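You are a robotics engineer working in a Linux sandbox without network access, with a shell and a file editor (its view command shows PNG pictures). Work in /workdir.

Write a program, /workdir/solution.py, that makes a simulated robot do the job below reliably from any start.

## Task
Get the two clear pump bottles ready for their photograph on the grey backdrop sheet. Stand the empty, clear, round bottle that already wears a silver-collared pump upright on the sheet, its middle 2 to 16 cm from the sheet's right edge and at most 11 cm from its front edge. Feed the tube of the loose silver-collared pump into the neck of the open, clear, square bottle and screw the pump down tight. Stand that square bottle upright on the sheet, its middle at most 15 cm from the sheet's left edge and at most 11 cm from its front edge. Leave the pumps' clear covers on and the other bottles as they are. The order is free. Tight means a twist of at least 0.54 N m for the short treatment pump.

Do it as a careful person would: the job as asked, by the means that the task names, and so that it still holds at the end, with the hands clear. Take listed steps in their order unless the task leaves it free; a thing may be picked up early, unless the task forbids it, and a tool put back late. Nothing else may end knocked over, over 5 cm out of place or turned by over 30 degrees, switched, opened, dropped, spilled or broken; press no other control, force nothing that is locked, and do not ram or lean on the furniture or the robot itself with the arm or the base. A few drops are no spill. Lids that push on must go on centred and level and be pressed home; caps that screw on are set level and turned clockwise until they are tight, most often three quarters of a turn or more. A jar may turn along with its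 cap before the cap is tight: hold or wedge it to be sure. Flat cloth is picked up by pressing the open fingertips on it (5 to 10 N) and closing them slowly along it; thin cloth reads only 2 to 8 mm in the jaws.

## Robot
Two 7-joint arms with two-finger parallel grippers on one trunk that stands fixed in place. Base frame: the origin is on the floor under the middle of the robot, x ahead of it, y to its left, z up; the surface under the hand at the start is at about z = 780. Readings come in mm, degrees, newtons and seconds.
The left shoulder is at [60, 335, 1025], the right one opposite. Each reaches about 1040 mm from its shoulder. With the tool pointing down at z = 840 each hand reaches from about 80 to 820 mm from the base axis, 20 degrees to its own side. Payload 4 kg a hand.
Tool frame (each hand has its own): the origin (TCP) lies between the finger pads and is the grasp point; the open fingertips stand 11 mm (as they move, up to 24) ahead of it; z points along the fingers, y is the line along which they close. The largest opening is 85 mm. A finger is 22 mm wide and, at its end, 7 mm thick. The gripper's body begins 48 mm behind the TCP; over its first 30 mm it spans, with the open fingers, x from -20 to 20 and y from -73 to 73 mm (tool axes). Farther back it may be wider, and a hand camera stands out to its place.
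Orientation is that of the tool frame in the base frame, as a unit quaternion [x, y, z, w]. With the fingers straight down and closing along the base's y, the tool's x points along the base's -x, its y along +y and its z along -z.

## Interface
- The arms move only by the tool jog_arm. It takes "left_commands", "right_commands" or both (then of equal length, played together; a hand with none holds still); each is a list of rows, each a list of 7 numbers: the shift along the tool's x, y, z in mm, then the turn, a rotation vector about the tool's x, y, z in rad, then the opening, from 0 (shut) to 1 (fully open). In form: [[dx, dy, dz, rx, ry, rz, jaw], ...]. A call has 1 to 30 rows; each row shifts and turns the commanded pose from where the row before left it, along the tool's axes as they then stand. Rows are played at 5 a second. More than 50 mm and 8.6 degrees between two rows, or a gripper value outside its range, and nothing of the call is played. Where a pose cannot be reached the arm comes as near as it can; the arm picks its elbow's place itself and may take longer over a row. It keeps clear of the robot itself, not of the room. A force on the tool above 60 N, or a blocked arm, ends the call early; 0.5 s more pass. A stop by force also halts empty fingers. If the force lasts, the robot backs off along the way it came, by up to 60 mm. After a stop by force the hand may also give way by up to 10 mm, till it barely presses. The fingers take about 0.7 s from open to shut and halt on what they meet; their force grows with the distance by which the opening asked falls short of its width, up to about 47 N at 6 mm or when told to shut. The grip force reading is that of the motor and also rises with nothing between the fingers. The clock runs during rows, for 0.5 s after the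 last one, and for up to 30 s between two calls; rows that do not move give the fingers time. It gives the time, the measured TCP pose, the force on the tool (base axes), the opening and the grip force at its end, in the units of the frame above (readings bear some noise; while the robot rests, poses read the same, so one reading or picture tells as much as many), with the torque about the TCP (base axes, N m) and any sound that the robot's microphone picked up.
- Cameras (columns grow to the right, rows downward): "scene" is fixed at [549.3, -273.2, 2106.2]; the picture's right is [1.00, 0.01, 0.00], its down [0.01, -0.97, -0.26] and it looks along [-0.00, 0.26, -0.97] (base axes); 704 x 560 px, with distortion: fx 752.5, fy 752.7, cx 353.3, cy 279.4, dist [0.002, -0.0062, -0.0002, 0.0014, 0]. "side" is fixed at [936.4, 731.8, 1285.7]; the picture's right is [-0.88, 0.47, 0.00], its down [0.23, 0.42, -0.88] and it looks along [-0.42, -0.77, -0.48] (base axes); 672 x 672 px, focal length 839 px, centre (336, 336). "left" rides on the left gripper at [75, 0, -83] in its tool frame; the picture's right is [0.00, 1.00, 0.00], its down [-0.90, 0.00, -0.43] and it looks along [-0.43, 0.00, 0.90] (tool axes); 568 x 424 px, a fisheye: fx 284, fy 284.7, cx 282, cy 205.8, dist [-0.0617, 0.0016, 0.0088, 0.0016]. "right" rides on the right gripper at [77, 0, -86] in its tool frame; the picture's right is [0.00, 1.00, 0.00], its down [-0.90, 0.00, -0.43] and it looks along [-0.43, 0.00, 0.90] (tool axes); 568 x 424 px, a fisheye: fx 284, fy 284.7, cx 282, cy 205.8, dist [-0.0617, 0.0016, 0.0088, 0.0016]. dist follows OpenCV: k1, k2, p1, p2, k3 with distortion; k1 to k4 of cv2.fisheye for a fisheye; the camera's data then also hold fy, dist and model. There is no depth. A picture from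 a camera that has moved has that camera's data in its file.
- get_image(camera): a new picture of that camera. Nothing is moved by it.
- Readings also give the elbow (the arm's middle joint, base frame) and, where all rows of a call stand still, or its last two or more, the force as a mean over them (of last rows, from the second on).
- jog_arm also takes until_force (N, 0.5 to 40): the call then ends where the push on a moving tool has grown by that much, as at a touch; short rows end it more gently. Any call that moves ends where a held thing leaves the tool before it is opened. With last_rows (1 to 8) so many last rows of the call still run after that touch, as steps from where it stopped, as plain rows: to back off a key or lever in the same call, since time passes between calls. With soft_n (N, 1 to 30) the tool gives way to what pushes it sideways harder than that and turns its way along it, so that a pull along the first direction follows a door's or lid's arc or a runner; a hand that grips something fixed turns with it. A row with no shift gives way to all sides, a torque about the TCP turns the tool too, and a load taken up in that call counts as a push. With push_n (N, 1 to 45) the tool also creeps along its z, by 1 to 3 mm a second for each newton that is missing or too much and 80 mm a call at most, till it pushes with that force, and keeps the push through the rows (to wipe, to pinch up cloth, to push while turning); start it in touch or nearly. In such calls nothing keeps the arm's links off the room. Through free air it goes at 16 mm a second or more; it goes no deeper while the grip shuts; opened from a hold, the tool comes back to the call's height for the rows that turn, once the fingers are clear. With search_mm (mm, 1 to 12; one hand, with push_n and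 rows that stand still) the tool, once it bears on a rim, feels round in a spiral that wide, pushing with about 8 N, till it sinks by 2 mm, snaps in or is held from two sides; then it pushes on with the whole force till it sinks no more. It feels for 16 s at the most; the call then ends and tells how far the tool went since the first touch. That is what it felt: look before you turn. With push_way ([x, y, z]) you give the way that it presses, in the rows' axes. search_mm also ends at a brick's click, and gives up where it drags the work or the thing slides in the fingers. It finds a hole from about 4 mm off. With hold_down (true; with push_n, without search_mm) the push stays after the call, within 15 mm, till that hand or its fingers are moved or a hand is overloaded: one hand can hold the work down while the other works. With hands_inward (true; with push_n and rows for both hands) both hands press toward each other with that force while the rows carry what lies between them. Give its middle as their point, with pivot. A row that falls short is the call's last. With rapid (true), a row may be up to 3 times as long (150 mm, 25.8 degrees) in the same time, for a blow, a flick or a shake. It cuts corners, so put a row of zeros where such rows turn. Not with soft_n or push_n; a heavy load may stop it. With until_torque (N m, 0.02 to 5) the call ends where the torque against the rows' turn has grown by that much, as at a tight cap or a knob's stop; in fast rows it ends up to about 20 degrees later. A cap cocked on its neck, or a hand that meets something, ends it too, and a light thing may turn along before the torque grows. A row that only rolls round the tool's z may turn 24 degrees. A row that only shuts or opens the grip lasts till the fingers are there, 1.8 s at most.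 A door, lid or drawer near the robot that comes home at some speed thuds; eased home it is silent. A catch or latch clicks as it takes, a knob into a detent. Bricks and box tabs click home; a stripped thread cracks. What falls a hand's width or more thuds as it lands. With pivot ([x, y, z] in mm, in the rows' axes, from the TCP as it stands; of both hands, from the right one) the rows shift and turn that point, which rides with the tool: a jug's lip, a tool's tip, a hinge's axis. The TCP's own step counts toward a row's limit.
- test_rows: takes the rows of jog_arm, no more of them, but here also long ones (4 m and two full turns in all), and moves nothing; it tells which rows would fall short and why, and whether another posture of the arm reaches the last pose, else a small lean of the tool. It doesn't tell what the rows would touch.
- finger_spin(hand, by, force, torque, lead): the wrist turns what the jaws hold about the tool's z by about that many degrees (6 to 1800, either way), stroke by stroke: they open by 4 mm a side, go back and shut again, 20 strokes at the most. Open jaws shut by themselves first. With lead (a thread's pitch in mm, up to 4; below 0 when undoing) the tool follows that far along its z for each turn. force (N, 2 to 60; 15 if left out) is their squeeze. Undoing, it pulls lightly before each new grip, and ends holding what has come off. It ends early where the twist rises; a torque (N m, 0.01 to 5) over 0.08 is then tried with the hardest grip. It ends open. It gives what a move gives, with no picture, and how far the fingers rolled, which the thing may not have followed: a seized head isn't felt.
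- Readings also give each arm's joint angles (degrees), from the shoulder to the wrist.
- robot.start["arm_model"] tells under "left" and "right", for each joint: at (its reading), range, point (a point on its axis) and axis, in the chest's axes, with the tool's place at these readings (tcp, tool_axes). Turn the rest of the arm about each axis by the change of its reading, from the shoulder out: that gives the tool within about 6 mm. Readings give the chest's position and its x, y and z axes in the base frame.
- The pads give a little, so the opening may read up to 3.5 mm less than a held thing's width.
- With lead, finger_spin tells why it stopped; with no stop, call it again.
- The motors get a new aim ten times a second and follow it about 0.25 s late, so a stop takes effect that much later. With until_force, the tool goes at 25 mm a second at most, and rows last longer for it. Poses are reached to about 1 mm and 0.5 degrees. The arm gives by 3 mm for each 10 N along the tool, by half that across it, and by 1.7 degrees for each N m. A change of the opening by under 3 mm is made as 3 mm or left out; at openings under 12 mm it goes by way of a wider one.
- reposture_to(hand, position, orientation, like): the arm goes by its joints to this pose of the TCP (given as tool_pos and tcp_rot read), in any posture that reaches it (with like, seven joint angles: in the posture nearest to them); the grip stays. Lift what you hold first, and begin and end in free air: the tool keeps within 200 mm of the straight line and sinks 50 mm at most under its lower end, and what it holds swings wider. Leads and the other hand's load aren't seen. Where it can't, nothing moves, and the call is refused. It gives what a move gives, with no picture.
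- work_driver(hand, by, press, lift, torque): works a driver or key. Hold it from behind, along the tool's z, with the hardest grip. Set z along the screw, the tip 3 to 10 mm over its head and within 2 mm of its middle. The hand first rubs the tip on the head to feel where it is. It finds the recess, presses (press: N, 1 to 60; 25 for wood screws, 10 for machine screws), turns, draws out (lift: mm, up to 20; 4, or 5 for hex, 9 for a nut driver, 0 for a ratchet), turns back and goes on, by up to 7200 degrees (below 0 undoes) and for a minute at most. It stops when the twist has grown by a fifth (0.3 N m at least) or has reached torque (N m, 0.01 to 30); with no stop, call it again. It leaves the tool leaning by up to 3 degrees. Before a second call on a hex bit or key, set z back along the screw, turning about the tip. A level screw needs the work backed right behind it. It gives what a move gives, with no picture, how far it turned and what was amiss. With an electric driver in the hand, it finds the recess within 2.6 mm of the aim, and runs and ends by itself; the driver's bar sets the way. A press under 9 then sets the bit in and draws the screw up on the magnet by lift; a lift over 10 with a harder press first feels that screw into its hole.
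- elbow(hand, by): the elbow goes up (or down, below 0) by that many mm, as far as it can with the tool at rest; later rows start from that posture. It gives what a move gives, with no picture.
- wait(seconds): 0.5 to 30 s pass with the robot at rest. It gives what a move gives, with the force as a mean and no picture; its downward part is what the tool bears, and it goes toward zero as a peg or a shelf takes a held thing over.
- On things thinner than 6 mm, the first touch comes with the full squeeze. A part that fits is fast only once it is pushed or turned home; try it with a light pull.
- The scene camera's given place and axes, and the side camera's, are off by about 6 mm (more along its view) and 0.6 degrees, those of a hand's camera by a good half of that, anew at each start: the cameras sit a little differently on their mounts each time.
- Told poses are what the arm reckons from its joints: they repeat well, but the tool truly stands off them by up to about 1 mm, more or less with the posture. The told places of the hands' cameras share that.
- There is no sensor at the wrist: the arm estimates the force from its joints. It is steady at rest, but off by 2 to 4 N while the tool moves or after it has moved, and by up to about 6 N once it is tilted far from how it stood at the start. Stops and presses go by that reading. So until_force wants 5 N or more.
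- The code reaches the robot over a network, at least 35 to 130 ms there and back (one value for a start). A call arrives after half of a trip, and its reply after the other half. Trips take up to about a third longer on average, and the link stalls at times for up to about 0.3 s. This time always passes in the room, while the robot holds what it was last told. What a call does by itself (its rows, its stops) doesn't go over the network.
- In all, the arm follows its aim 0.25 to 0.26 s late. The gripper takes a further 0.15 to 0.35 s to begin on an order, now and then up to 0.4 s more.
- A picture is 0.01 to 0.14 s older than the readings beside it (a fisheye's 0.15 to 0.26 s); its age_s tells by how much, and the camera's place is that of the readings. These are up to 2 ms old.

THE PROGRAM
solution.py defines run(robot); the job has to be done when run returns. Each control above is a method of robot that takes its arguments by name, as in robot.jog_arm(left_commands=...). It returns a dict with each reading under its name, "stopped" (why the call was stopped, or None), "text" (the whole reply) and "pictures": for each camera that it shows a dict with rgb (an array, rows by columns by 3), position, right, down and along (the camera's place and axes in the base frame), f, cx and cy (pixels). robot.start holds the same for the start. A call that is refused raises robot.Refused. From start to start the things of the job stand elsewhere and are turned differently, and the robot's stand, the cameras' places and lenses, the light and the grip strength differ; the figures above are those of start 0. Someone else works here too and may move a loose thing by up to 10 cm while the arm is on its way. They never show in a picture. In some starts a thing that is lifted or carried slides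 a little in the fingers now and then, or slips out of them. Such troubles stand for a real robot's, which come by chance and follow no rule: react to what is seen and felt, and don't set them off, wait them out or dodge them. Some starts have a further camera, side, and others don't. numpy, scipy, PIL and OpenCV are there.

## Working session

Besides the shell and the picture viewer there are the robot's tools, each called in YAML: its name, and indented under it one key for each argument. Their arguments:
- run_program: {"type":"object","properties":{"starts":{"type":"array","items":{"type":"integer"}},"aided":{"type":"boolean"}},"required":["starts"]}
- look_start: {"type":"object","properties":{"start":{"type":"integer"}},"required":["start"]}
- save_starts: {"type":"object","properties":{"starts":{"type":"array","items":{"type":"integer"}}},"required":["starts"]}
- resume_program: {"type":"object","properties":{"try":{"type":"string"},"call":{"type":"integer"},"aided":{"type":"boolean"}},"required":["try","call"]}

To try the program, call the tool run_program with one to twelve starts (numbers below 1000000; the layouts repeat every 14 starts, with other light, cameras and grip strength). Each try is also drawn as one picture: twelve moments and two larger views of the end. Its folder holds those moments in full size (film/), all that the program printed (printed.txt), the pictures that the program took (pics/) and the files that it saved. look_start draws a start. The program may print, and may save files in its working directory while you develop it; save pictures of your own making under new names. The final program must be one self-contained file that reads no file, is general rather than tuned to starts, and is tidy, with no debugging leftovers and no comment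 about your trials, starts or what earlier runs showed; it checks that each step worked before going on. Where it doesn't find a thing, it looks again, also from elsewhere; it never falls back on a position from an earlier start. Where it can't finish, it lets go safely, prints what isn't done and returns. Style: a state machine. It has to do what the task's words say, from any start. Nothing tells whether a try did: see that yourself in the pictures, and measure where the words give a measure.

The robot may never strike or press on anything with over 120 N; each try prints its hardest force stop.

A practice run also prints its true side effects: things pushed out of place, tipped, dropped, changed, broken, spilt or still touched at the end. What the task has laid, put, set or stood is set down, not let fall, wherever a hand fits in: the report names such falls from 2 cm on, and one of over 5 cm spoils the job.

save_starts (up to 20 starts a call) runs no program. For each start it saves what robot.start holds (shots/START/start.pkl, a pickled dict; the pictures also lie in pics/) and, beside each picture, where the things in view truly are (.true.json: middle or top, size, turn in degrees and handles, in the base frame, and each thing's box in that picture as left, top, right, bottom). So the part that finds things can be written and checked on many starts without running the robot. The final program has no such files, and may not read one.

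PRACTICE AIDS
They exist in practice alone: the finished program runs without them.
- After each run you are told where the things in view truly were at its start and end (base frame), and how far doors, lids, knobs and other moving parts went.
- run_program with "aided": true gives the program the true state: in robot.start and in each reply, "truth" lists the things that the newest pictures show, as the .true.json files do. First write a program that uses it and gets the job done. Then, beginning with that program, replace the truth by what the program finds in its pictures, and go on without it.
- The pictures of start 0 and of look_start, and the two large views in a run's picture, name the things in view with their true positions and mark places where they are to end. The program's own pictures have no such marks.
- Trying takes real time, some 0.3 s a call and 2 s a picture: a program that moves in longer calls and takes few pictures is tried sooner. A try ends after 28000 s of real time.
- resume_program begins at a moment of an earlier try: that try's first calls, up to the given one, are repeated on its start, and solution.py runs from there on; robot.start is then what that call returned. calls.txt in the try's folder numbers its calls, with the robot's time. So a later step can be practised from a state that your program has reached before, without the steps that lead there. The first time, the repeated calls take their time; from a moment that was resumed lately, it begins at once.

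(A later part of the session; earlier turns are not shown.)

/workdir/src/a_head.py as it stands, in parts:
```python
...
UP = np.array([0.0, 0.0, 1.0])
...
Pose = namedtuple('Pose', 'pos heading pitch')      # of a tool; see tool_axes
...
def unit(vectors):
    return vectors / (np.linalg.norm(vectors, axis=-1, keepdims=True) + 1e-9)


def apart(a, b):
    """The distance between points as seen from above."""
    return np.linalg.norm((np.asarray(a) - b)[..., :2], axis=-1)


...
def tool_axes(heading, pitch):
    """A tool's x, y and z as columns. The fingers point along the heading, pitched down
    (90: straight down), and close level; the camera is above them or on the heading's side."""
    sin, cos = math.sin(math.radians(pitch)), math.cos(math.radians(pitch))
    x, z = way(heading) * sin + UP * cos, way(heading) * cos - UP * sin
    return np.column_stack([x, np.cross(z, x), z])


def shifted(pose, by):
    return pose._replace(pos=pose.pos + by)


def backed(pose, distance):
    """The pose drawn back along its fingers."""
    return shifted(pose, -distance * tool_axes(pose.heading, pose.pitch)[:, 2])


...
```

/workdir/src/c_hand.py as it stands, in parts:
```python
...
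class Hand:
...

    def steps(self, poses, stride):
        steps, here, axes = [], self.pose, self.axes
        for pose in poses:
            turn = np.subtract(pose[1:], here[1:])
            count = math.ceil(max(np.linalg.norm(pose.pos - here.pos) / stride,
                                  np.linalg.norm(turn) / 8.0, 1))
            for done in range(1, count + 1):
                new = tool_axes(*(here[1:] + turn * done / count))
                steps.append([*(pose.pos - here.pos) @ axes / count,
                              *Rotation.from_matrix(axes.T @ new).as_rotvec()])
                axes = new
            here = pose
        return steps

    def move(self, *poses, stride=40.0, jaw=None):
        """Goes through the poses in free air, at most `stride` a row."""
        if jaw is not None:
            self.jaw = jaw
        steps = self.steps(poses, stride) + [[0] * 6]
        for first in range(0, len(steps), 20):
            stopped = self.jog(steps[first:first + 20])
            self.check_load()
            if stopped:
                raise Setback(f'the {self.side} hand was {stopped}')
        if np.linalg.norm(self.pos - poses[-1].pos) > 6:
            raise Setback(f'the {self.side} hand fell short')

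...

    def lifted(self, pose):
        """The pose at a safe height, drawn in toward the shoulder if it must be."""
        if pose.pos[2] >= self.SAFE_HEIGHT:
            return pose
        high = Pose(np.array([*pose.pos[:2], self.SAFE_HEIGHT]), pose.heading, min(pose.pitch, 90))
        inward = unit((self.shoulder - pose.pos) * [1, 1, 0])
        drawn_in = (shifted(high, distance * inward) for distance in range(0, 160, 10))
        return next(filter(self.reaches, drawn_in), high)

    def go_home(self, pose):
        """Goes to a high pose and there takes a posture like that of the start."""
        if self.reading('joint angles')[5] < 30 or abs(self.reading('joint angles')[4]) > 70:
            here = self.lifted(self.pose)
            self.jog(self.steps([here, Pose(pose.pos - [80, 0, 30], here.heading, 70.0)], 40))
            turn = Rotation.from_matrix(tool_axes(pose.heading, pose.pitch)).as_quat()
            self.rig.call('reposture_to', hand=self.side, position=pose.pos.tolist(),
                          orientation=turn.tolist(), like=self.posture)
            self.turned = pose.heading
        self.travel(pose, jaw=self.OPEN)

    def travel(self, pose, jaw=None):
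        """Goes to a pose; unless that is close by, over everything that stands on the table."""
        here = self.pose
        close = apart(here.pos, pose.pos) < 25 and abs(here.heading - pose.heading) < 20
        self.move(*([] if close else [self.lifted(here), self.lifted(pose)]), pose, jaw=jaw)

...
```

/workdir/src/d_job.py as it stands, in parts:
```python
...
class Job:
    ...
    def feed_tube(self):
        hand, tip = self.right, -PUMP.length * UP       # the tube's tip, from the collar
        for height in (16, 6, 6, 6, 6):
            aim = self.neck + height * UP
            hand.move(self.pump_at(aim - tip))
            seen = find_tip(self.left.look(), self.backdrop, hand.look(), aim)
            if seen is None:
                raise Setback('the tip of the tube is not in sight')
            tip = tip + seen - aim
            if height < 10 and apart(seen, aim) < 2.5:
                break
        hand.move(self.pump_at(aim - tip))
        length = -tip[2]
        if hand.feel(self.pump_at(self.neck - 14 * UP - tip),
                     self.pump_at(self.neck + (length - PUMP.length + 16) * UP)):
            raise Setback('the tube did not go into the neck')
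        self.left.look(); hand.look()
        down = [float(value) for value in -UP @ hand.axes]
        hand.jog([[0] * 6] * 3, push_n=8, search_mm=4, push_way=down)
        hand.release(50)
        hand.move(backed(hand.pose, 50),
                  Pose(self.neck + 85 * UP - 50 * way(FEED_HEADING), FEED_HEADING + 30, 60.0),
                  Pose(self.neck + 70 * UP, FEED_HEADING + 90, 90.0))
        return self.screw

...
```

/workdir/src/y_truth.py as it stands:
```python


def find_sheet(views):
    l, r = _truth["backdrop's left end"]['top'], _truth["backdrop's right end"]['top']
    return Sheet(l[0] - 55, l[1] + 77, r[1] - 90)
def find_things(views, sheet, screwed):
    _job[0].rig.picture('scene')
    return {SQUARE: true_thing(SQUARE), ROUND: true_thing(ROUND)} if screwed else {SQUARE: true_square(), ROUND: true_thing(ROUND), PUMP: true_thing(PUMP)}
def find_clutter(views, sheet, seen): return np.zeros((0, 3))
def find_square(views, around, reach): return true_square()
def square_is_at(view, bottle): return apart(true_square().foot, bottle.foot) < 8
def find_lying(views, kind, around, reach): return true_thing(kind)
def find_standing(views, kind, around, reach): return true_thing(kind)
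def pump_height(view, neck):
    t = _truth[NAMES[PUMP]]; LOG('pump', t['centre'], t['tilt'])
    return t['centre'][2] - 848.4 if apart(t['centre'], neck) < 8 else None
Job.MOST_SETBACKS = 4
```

```bash
cd /workdir/src; python3 - <<'E'
s=open('c_hand.py').read()
a=s.index('    def steps('); b=s.index('    def move(')
s=s[:a]+'''    def drawn_in(self, pose):
        """The pose, shifted level toward the shoulder or away from it until the wrist is in reach."""
        line = backed(pose, self.WRIST).pos - self.shoulder
        least, most = np.sqrt(np.maximum(np.square(self.REACH) - line[2] ** 2, 0))
        level = apart(line, 0)
        return shifted(pose, (np.clip(level, least, most) - level) * unit(line * [1, 1, 0]))

    def steps(self, poses, stride):
        """The shifts and turns that lead through the poses."""
        path = [self.pose]
        for pose in poses:
            here, turn = path[-1], np.subtract(pose[1:], path[-1][1:])
            count = math.ceil(max(np.linalg.norm(pose.pos - here.pos) / stride,
                                  np.linalg.norm(turn) / 8.0, 1))
            path += [Pose(here.pos + share * (pose.pos - here.pos), *(here[1:] + share * turn))
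                     for share in np.arange(1, count + 1) / count]
        steps, pos, axes = [], self.pos, self.axes
        for pose in map(self.drawn_in, path[1:]):
            new = tool_axes(pose.heading, pose.pitch)
            turn = Rotation.from_matrix(axes.T @ new)
            parts = math.ceil(max(np.linalg.norm(pose.pos - pos) / 48, turn.magnitude() / 0.148, 1))
            for _ in range(parts):
                steps.append([*(pose.pos - pos) @ axes / parts, *turn.as_rotvec() / parts])
                axes = axes @ Rotation.from_rotvec(turn.as_rotvec() / parts).as_matrix()
            pos = pose.pos
        return steps

'''+s[b:]
a=s.index('    def lifted('); b=s.index('    def go_home(')
s=s[:a]+'''    def lifted(self, pose):
        """The pose at a safe height."""
        rise = max(self.SAFE_HEIGHT - pose.pos[2], 0)
        return self.drawn_in(Pose(pose.pos + rise * UP, pose.heading, min(pose.pitch, 90)))

'''+s[b:]
s=s.replace('''        self.move(*([] if close else [self.lifted(here), self.lifted(pose)]), pose, jaw=jaw)''','''        self.move(*([] if close else [self.lifted(here), self.lifted(pose)]), pose, jaw=jaw)''')
s=s.replace('''        self.travel(pose, jaw=self.OPEN)
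''','''        self.move(*([self.lifted(self.pose)] if self.pos[2] < self.SAFE_HEIGHT else []), pose,
                  jaw=self.OPEN)
''')
open('c_hand.py','w').write(s)
s=open('d_job.py').read()
s=s.replace('''            tip = tip + seen - aim
            if height < 10 and apart(seen, aim) < 2.5:
''','''            tip = tip + np.minimum(seen - aim, [np.inf, np.inf, 2.5])
            if height < 10 and apart(seen, aim) < 2.5 and seen[2] < aim[2] + 4:
''')
open('d_job.py','w').write(s)
E
cat a_head.py b_view.py c_hand.py d_job.py y_truth.py z_aid.py > ../solution.py
```

```text
(no output)
```

run_program:
  starts: [4,5]
  aided: true

```text
start 4: the program ran to its end; ended at 232 s after 116 calls; force stops 0; side effects: none; picture: runs/012_start4/film.png
truly, at the start (base frame, mm): round bottle middle [808.0, -84.0, 799.0], turned 103.0 degrees; backdrop's right end top [768.0, -215.0, 780.0], turned -90.0 degrees; square bottle middle [594.0, 42.0, 838.0], turned -5.0 degrees; backdrop's left end top [768.0, 218.0, 780.0], turned -90.0 degrees; overcap middle [537.0, -154.0, 793.0], turned -90.0 degrees; clear square bottle pump head middle [535.0, -154.0, 793.0], slid to -0.0 (shut 0.0, open 5.0); short treatment pump middle [603.0, -154.0, 793.0], turned -90.0 degrees; round bottle middle [767.0, 61.0, 799.0], turned 2.0 degrees
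truly, at the end (base frame, mm): round bottle middle [760.0, -223.0, 843.0], turned 56.0 degrees; backdrop's right end top [768.0, -215.0, 780.0], turned -90.0 degrees; square bottle middle [767.0, 217.0, 838.0], turned 50.0 degrees; backdrop's left end top [768.0, 218.0, 780.0], turned -90.0 degrees; overcap middle [760.0, -223.0, 923.0], turned 56.0 degrees; clear round bottle pump head middle [760.0, -223.0, 925.0], slid to -0.0 (shut 0.0, open 5.0); overcap middle [767.0, 217.0, 915.0], turned -41.0 degrees; clear square bottle pump head middle [767.0, 217.0, 917.0], slid to -0.0 (shut 0.0, open 5.0); treatment pump middle [760.0, -223.0, 853.0], turned 56.0 degrees; short treatment pump middle [767.0, 217.0, 849.0], turned -41.0 degrees; round bottle middle [767.0, 61.0, 799.0], turned 2.0 degrees; round bottle middle [805.0, 61.0, 799.0], turned 2.0 degrees; round bottle middle [843.0, 62.0, 799.0], turned 1.0 degrees; slim bottle middle [845.0, 360.0, 854.0], turned -90.0 degrees; round bottle middle [880.0, 64.0, 799.0], turned -179.0 degrees
truly, parts that move: clear square bottle pump head slides from 0 (shut) to 5 (open) mm: -0 at the start, -0 to -0 on the way, -0 at the end; clear round bottle pump head slides from 0 (shut) to 5 (open) mm: -0 at the start, -0 to -0 on the way, -0 at the end; clear lotion sample bottle pump head slides from 0 (shut) to 5 (open) mm: -0 at the start, -0 to -0 on the way, -0 at the end
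t64 feed_tube SLID short treatment pump [ 0. -0.  4.] now [568.0, 31.0, 853.0] 105.0 0 hands [18, 49]
Both bottles stand ready on the sheet. t=232

start 5: the program ran to its end; ended at 216 s after 115 calls; force stops 0; side effects: none; picture: runs/012_start5/film.png
truly, at the start (base frame, mm): round bottle middle [758.0, -134.0, 799.0], turned 103.0 degrees; backdrop's right end top [718.0, -265.0, 780.0], turned -90.0 degrees; square bottle middle [575.0, -12.0, 838.0], turned -114.0 degrees; backdrop's left end top [718.0, 168.0, 780.0], turned -90.0 degrees; clear square bottle pump head middle [485.0, -204.0, 793.0], slid to -0.0 (shut 0.0, open 5.0); overcap middle [487.0, -204.0, 793.0], turned -90.0 degrees; short treatment pump middle [553.0, -204.0, 793.0], turned -90.0 degrees; round bottle middle [717.0, 11.0, 799.0], turned 2.0 degrees; treatment pump middle [768.0, -131.0, 799.0], turned 103.0 degrees; round bottle middle [755.0, 11.0, 799.0], turned 2.0 degrees; clear round bottle pump head middle [839.0, -115.0, 799.0], slid to -0.0 (shut 0.0, open 5.0); overcap middle [837.0, -116.0, 799.0], turned 103.0 degrees; slim bottle middle [795.0, 310.0, 854.0], turned -90.0 degrees
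truly, at the end (base frame, mm): round bottle middle [708.0, -273.0, 843.0], turned 56.0 degrees; backdrop's right end top [718.0, -265.0, 780.0], turned -90.0 degrees; square bottle middle [713.0, 171.0, 839.0], turned -130.0 degrees; backdrop's left end top [718.0, 168.0, 780.0], turned -90.0 degrees; overcap middle [713.0, 171.0, 915.0], turned -42.0 degrees; clear square bottle pump head middle [713.0, 171.0, 917.0], slid to -0.0 (shut 0.0, open 5.0); overcap middle [708.0, -273.0, 924.0], turned 56.0 degrees; clear round bottle pump head middle [707.0, -273.0, 925.0], slid to -0.0 (shut 0.0, open 5.0); short treatment pump middle [713.0, 171.0, 849.0], turned -42.0 degrees; treatment pump middle [708.0, -273.0, 853.0], turned 56.0 degrees; round bottle middle [717.0, 11.0, 799.0], turned 2.0 degrees; slim bottle middle [795.0, 310.0, 854.0], turned -90.0 degrees; round bottle middle [755.0, 11.0, 799.0], turned 2.0 degrees; round bottle middle [793.0, 12.0, 799.0], turned 1.0 degrees; overcap middle [790.0, 445.0, 946.0], turned -90.0 degrees; brown slim bottle pump head middle [790.0, 445.0, 948.0], slid to -0.0 (shut 0.0, open 5.0)
truly, parts that move: clear square bottle pump head slides from 0 (shut) to 5 (open) mm: -0 at the start, -0 to -0 on the way, -0 at the end; clear round bottle pump head slides from 0 (shut) to 5 (open) mm: -0 at the start, -0 to -0 on the way, -0 at the end; brown slim bottle pump head slides from 0 (shut) to 5 (open) mm: -0 at the start, -0 to -0 on the way, -0 at the end; clear lotion sample bottle pump head slides from 0 (shut) to 5 (open) mm: -0 at the start, -0 to -0 on the way, -0 at the end
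t30 hold_square MOVED square bottle [-3. -1.  0.] now [560.0, 30.0, 838.0] -161.0 0 hands [5, 361]
t60 feed_tube SLID short treatment pump [ 1. -1.  3.] now [560.0, 32.0, 853.0] 105.0 1 hands [18, 50]
t124 stand_square SLID square bottle [-1. -0. -4.] now [713.0, 170.0, 850.0] -130.0 1 hands [3, 439]
t201 stand_lying MOVED round bottle [ 3.  2. -1.] now [708.0, -275.0, 843.0] 56.0 2 hands [516, 66]
Both bottles stand ready on the sheet. t=216
```

```bash
cd /workdir; for s in 4 5; do grep -v -E "pic" runs/012_start$s/log.txt | cut -c1-150 | sed -n '/== move_lying/,$p' | grep -v -E "^t.* (l|r) \[ ?(5[0-9][0-9]|4[0-9][0-9]).* 1[01][0-9][0-9]\.[0-9 ]\]" | head -48; echo; done
```

```text
== move_lying
t161 r [ 720.3 -115.6 1026.8] 53 75 F [0.5, 0.2, 0.5] gap 60.5 J [12, 49, -6, 37, -5, 82, 38]   
t164 r [758.3 -95.4 890. ] 13 70 F [1.1, -1.0, 0.8] gap 60.5 J [22, 52, 6, 57, -4, 51, -4]   
t165 r [804.5 -84.9 836.8] 13 70 F [1.0, -1.3, 0.2] gap 60.5 J [21, 63, 6, 43, -4, 54, -4]   
t167 r [814.8 -82.8 807.1] 13 70 F [-0.1, -0.3, 1.1] gap 60.5 J [20, 67, 6, 40, -4, 53, -4]   
t169 r [814.9 -82.4 808.3] 13 70 F [2.0, -1.4, 0.6] gap 35.5 J [21, 67, 6, 40, -4, 54, -5]   
t173 r [ 552.5 -171.2  819.4] 20 70 F [1.1, 0.5, -1.8] gap 35.5 J [16, 34, -1, 112, -2, 14, 5]   
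      in hand round bottle [-9.8  0.4  6.5] 111.0 90
t175 r [ 552.6 -171.3  807.6] 20 70 F [2.2, -0.9, -0.8] gap 35.5 J [16, 36, -1, 112, -2, 12, 5] stopped in row 7 (right hand): the force on the tool c
      in hand round bottle [-9.6  0.2  5.7] 111.0 90
t176 r [ 552.7 -171.9  807.4] 20 70 F [2.1, -0.6, -1.4] gap 60.5 J [16, 36, -1, 112, -2, 12, 6]   
t177 r [ 552.2 -170.8  867. ] 20 70 F [0.7, -0.5, -0.9] gap 60.5 J [17, 29, 0, 109, -2, 22, 4]   
== survey
== stand_lying
t201 r [ 532.4 -180.2  911.4] 20 90 F [1.1, -1.9, 0.5] gap 60.5 J [22, 32, 6, 89, -4, 59, 5]   
t202 r [ 569.7 -165.9  837. ] 19 110 F [2.2, -1.0, -1.7] gap 60.5 J [21, 57, 8, 57, -5, 86, 5]   
t204 r [ 557.9 -170.1  806.8] 20 110 F [1.5, -1.9, -0.8] gap 60.5 J [21, 57, 7, 62, -5, 81, 5]   
t206 r [ 557.9 -170.1  807. ] 20 110 F [1.3, -1.9, 0.0] gap 35.5 J [21, 57, 7, 62, -5, 81, 5]   
t210 r [ 761.8 -221.4  872.1] 45 20 F [1.1, -1.1, 2.8] gap 35.5 J [-46, 83, -70, 92, 5, 0, 79]   
      in hand round bottle [-11.9   0.6   5.6] 56.0 3
t212 r [ 761.9 -221.9  857.1] 45 20 F [1.0, -0.3, 2.9] gap 35.5 J [-46, 85, -70, 92, 6, 0, 80] stopped in row 8 (right hand): the force on the tool ch
      in hand round bottle [-11.8   0.2   5.8] 56.0 3
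t214 r [ 761.9 -222.   857.1] 45 20 F [1.0, -0.2, 2.5] gap 70.3 J [-46, 85, -70, 92, 6, 0, 80]   
t215 r [ 711.9 -270.9  872. ] 45 20 F [0.6, -1.0, 1.4] gap 70.3 J [-56, 84, -71, 100, 7, 2, 80]   
== survey

== move_lying
t153 r [ 687.9 -153.  1033.5] 61 83 F [-0.5, -0.2, -0.8] gap 60.5 J [12, 49, -4, 35, -3, 92, 46]   
t156 r [ 723.3 -142.   902.5] 14 80 F [0.2, -0.6, -0.9] gap 60.5 J [18, 52, 6, 52, -5, 66, 0]   
t157 r [ 761.  -133.6  838.6] 13 80 F [-0.2, -0.5, -0.8] gap 60.5 J [18, 62, 6, 43, -5, 66, 0]   
t159 r [ 766.8 -131.8  807.4] 13 80 F [-0.3, 0.8, -0.3] gap 60.5 J [18, 65, 6, 42, -6, 63, 0]   
t161 r [ 766.9 -131.8  807.6] 13 80 F [-1.6, 0.0, 0.6] gap 35.6 J [18, 64, 6, 43, -6, 62, 0]   
t164 r [ 546.5 -171.3  818.6] 20 80 F [-0.3, 0.4, -1.2] gap 35.6 J [20, 37, 4, 102, -5, 31, 7]   
      in hand round bottle [-10.6   0.6   6.9] 112.0 90
t166 r [ 546.8 -170.6  806.8] 20 80 F [-0.7, -0.4, -0.3] gap 35.6 J [20, 38, 3, 103, -5, 30, 7] stopped in row 6 (right hand): the force on the tool c
      in hand round bottle [-10.6   0.2   6.1] 112.0 90
t167 r [ 546.8 -170.6  806.8] 20 80 F [-0.5, -0.1, -0.6] gap 60.5 J [20, 38, 3, 103, -5, 30, 7]   
t168 r [ 546.  -171.2  867.7] 20 80 F [-0.2, -0.1, -1.5] gap 60.5 J [20, 32, 4, 100, -4, 38, 6]   
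== survey
== stand_lying
t186 r [ 523.1 -179.4  911.1] 20 90 F [-0.5, 0.3, -0.2] gap 60.5 J [19, 31, 3, 90, -2, 59, 4]   
t188 r [ 560.7 -165.5  837.5] 20 110 F [0.2, 0.4, -1.1] gap 60.5 J [20, 56, 4, 59, -2, 85, 3]   
t190 r [ 551.  -170.   806.7] 20 110 F [-0.7, 0.1, -0.7] gap 60.5 J [20, 57, 3, 64, -2, 80, 3]   
t192 r [ 551.2 -169.9  807.1] 20 110 F [-0.7, 0.1, -0.5] gap 35.6 J [20, 57, 3, 64, -2, 80, 3]   
t196 r [ 711.4 -270.6  872.8] 45 20 F [-1.4, -0.9, -0.5] gap 35.2 J [-56, 83, -71, 100, 7, 2, 80]   
      in hand round bottle [-10.5  -0.8   5.5] 56.0 6
t198 r [ 711.8 -270.6  856. ] 45 20 F [-1.2, 1.4, 0.4] gap 35.6 J [-56, 86, -71, 100, 8, 2, 81] stopped in row 9 (right hand): the force on the tool c
      in hand round bottle [-10.8  -1.    5.3] 56.0 6
t200 r [ 711.8 -270.6  856. ] 45 20 F [-1.3, 1.4, -0.2] gap 69.9 J [-56, 86, -71, 100, 8, 2, 81]   
t201 r [ 661.7 -320.5  870.8] 45 20 F [-1.8, 1.2, -0.6] gap 69.9 J [-66, 84, -72, 106, 10, 6, 82]   
!! t201 stand_lying MOVED round bottle [ 3.  2. -1.] now [708.0, -275.0, 843.0] 56.0 2 hands [516, 66]
== survey
```

```bash
cd /workdir; for s in 4 5; do grep -v -E "pic|in hand square" runs/012_start$s/log.txt | cut -c1-150 | sed -n '/== feed_tube/,/== stand_square/p'; echo; done; sed -n '/== fetch_square/,/== fetch_pump/p' runs/012_start5/log.txt | cut -c1-150
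```

```text
== feed_tube
t46 r [ 557.4   22.9 1022. ] 30 20 F [-0.1, -0.2, 0.4] gap 25.9 J [-8, 57, -80, 126, -38, -73, 69]   
      in hand short treatment pump [-42.9  -0.   22.5] 105.0 6
tip [-13.4  -4.9  -0.2] [-16.2  -0.4  -0.2] 0.82 0.66
t48 r [ 571.7   22.9 1011.3] 30 20 F [0.6, -1.2, 1.3] gap 25.9 J [-9, 59, -79, 125, -35, -71, 69]   
      in hand short treatment pump [-42.9   0.3  23.2] 105.0 6
tip [-1.9 -0.7 -1.5] [-1.7 -0.6 -1.5] 1.04 0.72
t49 r [ 573.8   22.9 1012.6] 30 20 F [1.8, -0.3, 1.4] gap 25.9 J [-9, 59, -79, 124, -35, -71, 69]   
      in hand short treatment pump [-43.3   0.6  23.1] 105.0 6
t53 r [558.   22.8 919.7] 30 20 F [0.2, 0.4, 0.5] gap 25.9 J [-3, 71, -69, 129, -21, -83, 63]   
      in hand short treatment pump [-42.6   0.1  22.5] 105.0 6
t64 r [557.6  25.2 901.2] 30 18 F [2.0, -0.6, 1.8] gap 25.9 J [-1, 73, -64, 129, -16, -86, 60] stopped in row 3 (right hand): it sank and bears again,
      in hand short treatment pump [-42.1  -0.2  26.3] 105.0 0
!! t64 feed_tube SLID short treatment pump [ 0. -0.  4.] now [568.0, 31.0, 853.0] 105.0 0 hands [18, 49]
t65 r [557.5  25.3 901.1] 30 18 F [1.2, -0.4, 0.6] gap 49.9 J [-1, 73, -64, 129, -16, -86, 60]   
t72 r [569.6  30.6 966.3] 120 90 F [1.2, -0.3, -0.7] gap 49.9 J [26, 50, -26, 48, 20, 85, 75]   
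== screw
t73 r [569.8  29.4 965.3] 120 90 F [0.4, -1.3, -1.7] gap 49.9 J [26, 50, -26, 47, 20, 86, 75]   
pump [568.0, 31.0, 853.0] 0
t75 r [569.5  30.3 912.2] 120 90 F [1.4, 0.2, -1.0] gap 47.3 J [25, 52, -26, 54, 20, 78, 74]   
t77 r [569.1  30.1 912.4] 120 90 F [-0.9, -1.3, -0.3] gap 26.4 J [25, 52, -26, 54, 20, 78, 74]   
t121 r [566.5  31.1 909.8] 3 90 F [0.9, -1.4, -0.6] gap 39.6 J [35, 49, 0, 56, 0, 74, -33] the twist at the wrist rose to the torque asked for  530.0
t123 r [566.5  31.  909.8] 3 90 F [1.0, -1.4, -0.7] gap 48.5 J [35, 49, 0, 56, 0, 74, -33]   
t124 r [567.3  31.3 979.8] 3 89 F [1.7, -0.2, 0.0] gap 48.5 J [35, 47, 0, 47, 0, 85, -33]   
pump [568.0, 31.0, 848.0] 0
t126 r [ 509.  -170.2 1031.3] 20 90 F [1.9, -0.6, 0.8] gap 48.5 J [17, 24, -4, 78, 2, 78, -1]   
== stand_square

== feed_tube
t46 r [ 550.6   22.3 1022.3] 30 20 F [0.0, 0.2, 0.1] gap 26.0 J [-5, 46, -69, 127, -36, -64, 56]   
      in hand short treatment pump [-43.8   0.2  23.9] 105.0 5
tip [-10.8  -3.9  -0.2] [-12.8  -0.4  -0.2] 0.82 0.71
t48 r [ 561.4   23.3 1010.5] 30 20 F [-0.8, 0.5, -0.2] gap 26.0 J [-5, 48, -67, 126, -34, -64, 56]   
      in hand short treatment pump [-44.2  -0.2  23.3] 105.0 5
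tip [ 0.2  0.1 -2. ] [-2.1  1.1 -2. ] 1.05 0.86
t49 r [ 561.8   20.4 1013.4] 30 20 F [-0.6, 0.8, -0.3] gap 26.0 J [-5, 47, -67, 126, -35, -64, 56]   
      in hand short treatment pump [-44.1   0.5  23.3] 104.0 5
t53 r [550.1  23.  919.3] 30 20 F [-0.1, 0.2, -0.4] gap 26.0 J [2, 62, -59, 130, -21, -79, 51]   
      in hand short treatment pump [-44.    0.5  23.2] 105.0 5
t60 r [549.9  26.5 902.2] 30 19 F [-1.5, -0.4, 2.0] gap 26.0 J [4, 65, -55, 130, -17, -83, 48] stopped in row 3 (right hand): it sank and bears again,
      in hand short treatment pump [-43.   -0.   26.5] 105.0 1
!! t60 feed_tube SLID short treatment pump [ 1. -1.  3.] now [560.0, 32.0, 853.0] 105.0 1 hands [18, 50]
t61 r [549.8  26.5 902.1] 30 19 F [-1.5, 0.5, 1.0] gap 49.9 J [4, 65, -55, 130, -17, -83, 48]   
t67 r [562.5  30.4 965.6] 120 90 F [-0.6, 0.3, -0.5] gap 49.9 J [39, 46, 8, 51, -6, 83, 87]   
== screw
t68 r [562.   28.6 965.9] 120 90 F [-0.4, 0.0, -0.9] gap 49.9 J [39, 47, 8, 50, -6, 84, 88]   
pump [560.0, 31.0, 853.0] 1
t69 r [562.   30.9 912. ] 120 90 F [-0.7, 0.1, 0.0] gap 47.1 J [39, 48, 8, 57, -6, 75, 87]   
t71 r [561.6  30.7 912. ] 120 90 F [-1.6, -0.5, 0.7] gap 26.5 J [39, 48, 8, 57, -6, 75, 87]   
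t116 r [559.   32.4 907. ] 2 90 F [-0.2, -0.6, -1.3] gap 39.1 J [41, 48, 13, 59, -11, 74, -27] the twist at the wrist rose to the torque asked for  51
t117 r [559.   32.4 907. ] 2 90 F [-0.1, -0.5, -1.3] gap 48.3 J [41, 48, 13, 59, -11, 74, -27]   
t118 r [559.7  32.2 976.5] 2 90 F [-0.7, -0.9, -0.7] gap 48.3 J [41, 47, 13, 49, -10, 86, -28]   
pump [560.0, 31.0, 848.0] 0
t120 r [ 501.4 -170.  1031.1] 20 90 F [-0.2, 0.4, 0.3] gap 48.3 J [27, 23, 10, 81, -4, 77, 4]   
== stand_square

== fetch_square
t10 l [576.3 -12.6 929.3] -114 90 F [-1.0, -0.9, -0.7] gap 70.4 J [29, 48, -10, 54, 8, 78, 76]   
  pic 6 left
t12 l [574.7 -11.3 908.7] -114 90 F [-1.1, 1.5, -0.3] gap 70.4 J [29, 49, -10, 57, 8, 75, 76]   
t14 l [575.7 -12.8 868.4] -114 90 F [-0.3, -0.2, 1.2] gap 70.4 J [29, 51, -10, 60, 8, 69, 75]   
t16 l [575.2 -13.1 868.2] -114 90 F [-3.3, 0.1, 0.5] gap 36.3 J [29, 51, -10, 60, 8, 69, 75]   
t18 l [563.4  29.9 876.5] -160 90 F [-3.3, -0.6, -0.8] gap 36.3 J [20, 48, -22, 69, 17, 67, 118]   
      in hand square bottle [ 0.4  0.2 30.5] -160.0 1
t20 l [562.8  30.2 868.1] -160 90 F [-1.6, 1.7, 0.2] gap 36.3 J [20, 48, -22, 69, 18, 66, 118] stopped in row 5 (left hand): the force on the tool cha
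      in hand square bottle [-0.4  0.6 30.1] -160.0 1
t22 l [562.8  30.2 868.1] -160 90 F [-1.6, 1.5, -0.2] gap 70.4 J [20, 48, -22, 69, 18, 66, 118]   
t23 l [563.4  30.3 943.2] -160 90 F [-0.6, 1.2, -0.3] gap 70.4 J [20, 44, -23, 63, 16, 76, 119]   
== hold_square
t27 l [544.3  82.8 850.2] -70 10 F [-2.2, -0.9, -4.1] gap 70.4 J [-50, 99, -72, 114, -22, 3, 128]   
  pic 7 left
t28 l [560.7  34.2 834.5] -70 10 F [-1.4, -0.3, -1.7] gap 70.4 J [-43, 103, -75, 111, -20, -1, 128]   
t30 l [560.7  34.  834.7] -70 10 F [-1.1, 0.1, -1.6] gap 36.3 J [-43, 103, -75, 111, -20, -2, 128]   
!! t30 hold_square MOVED square bottle [-3. -1.  0.] now [560.0, 30.0, 838.0] -161.0 0 hands [5, 361]
  pic 8 left
== fetch_pump
```

```bash
cd /workdir; for r in runs/011_start4 runs/012_start4 runs/012_start5; do ls -l --time-style=full-iso $r | awk '{print $7}' | sort | sed -n '2p;$p' | tr '\n' ' '; echo $r; done; du -sh runs
```

```text
00:00:00.000000000 15:00:28.631409261 runs/011_start4
00:00:00.000000000 15:18:13.943361419 runs/012_start4
00:00:00.000000000 15:17:44.555362738 runs/012_start5
555M	runs
```

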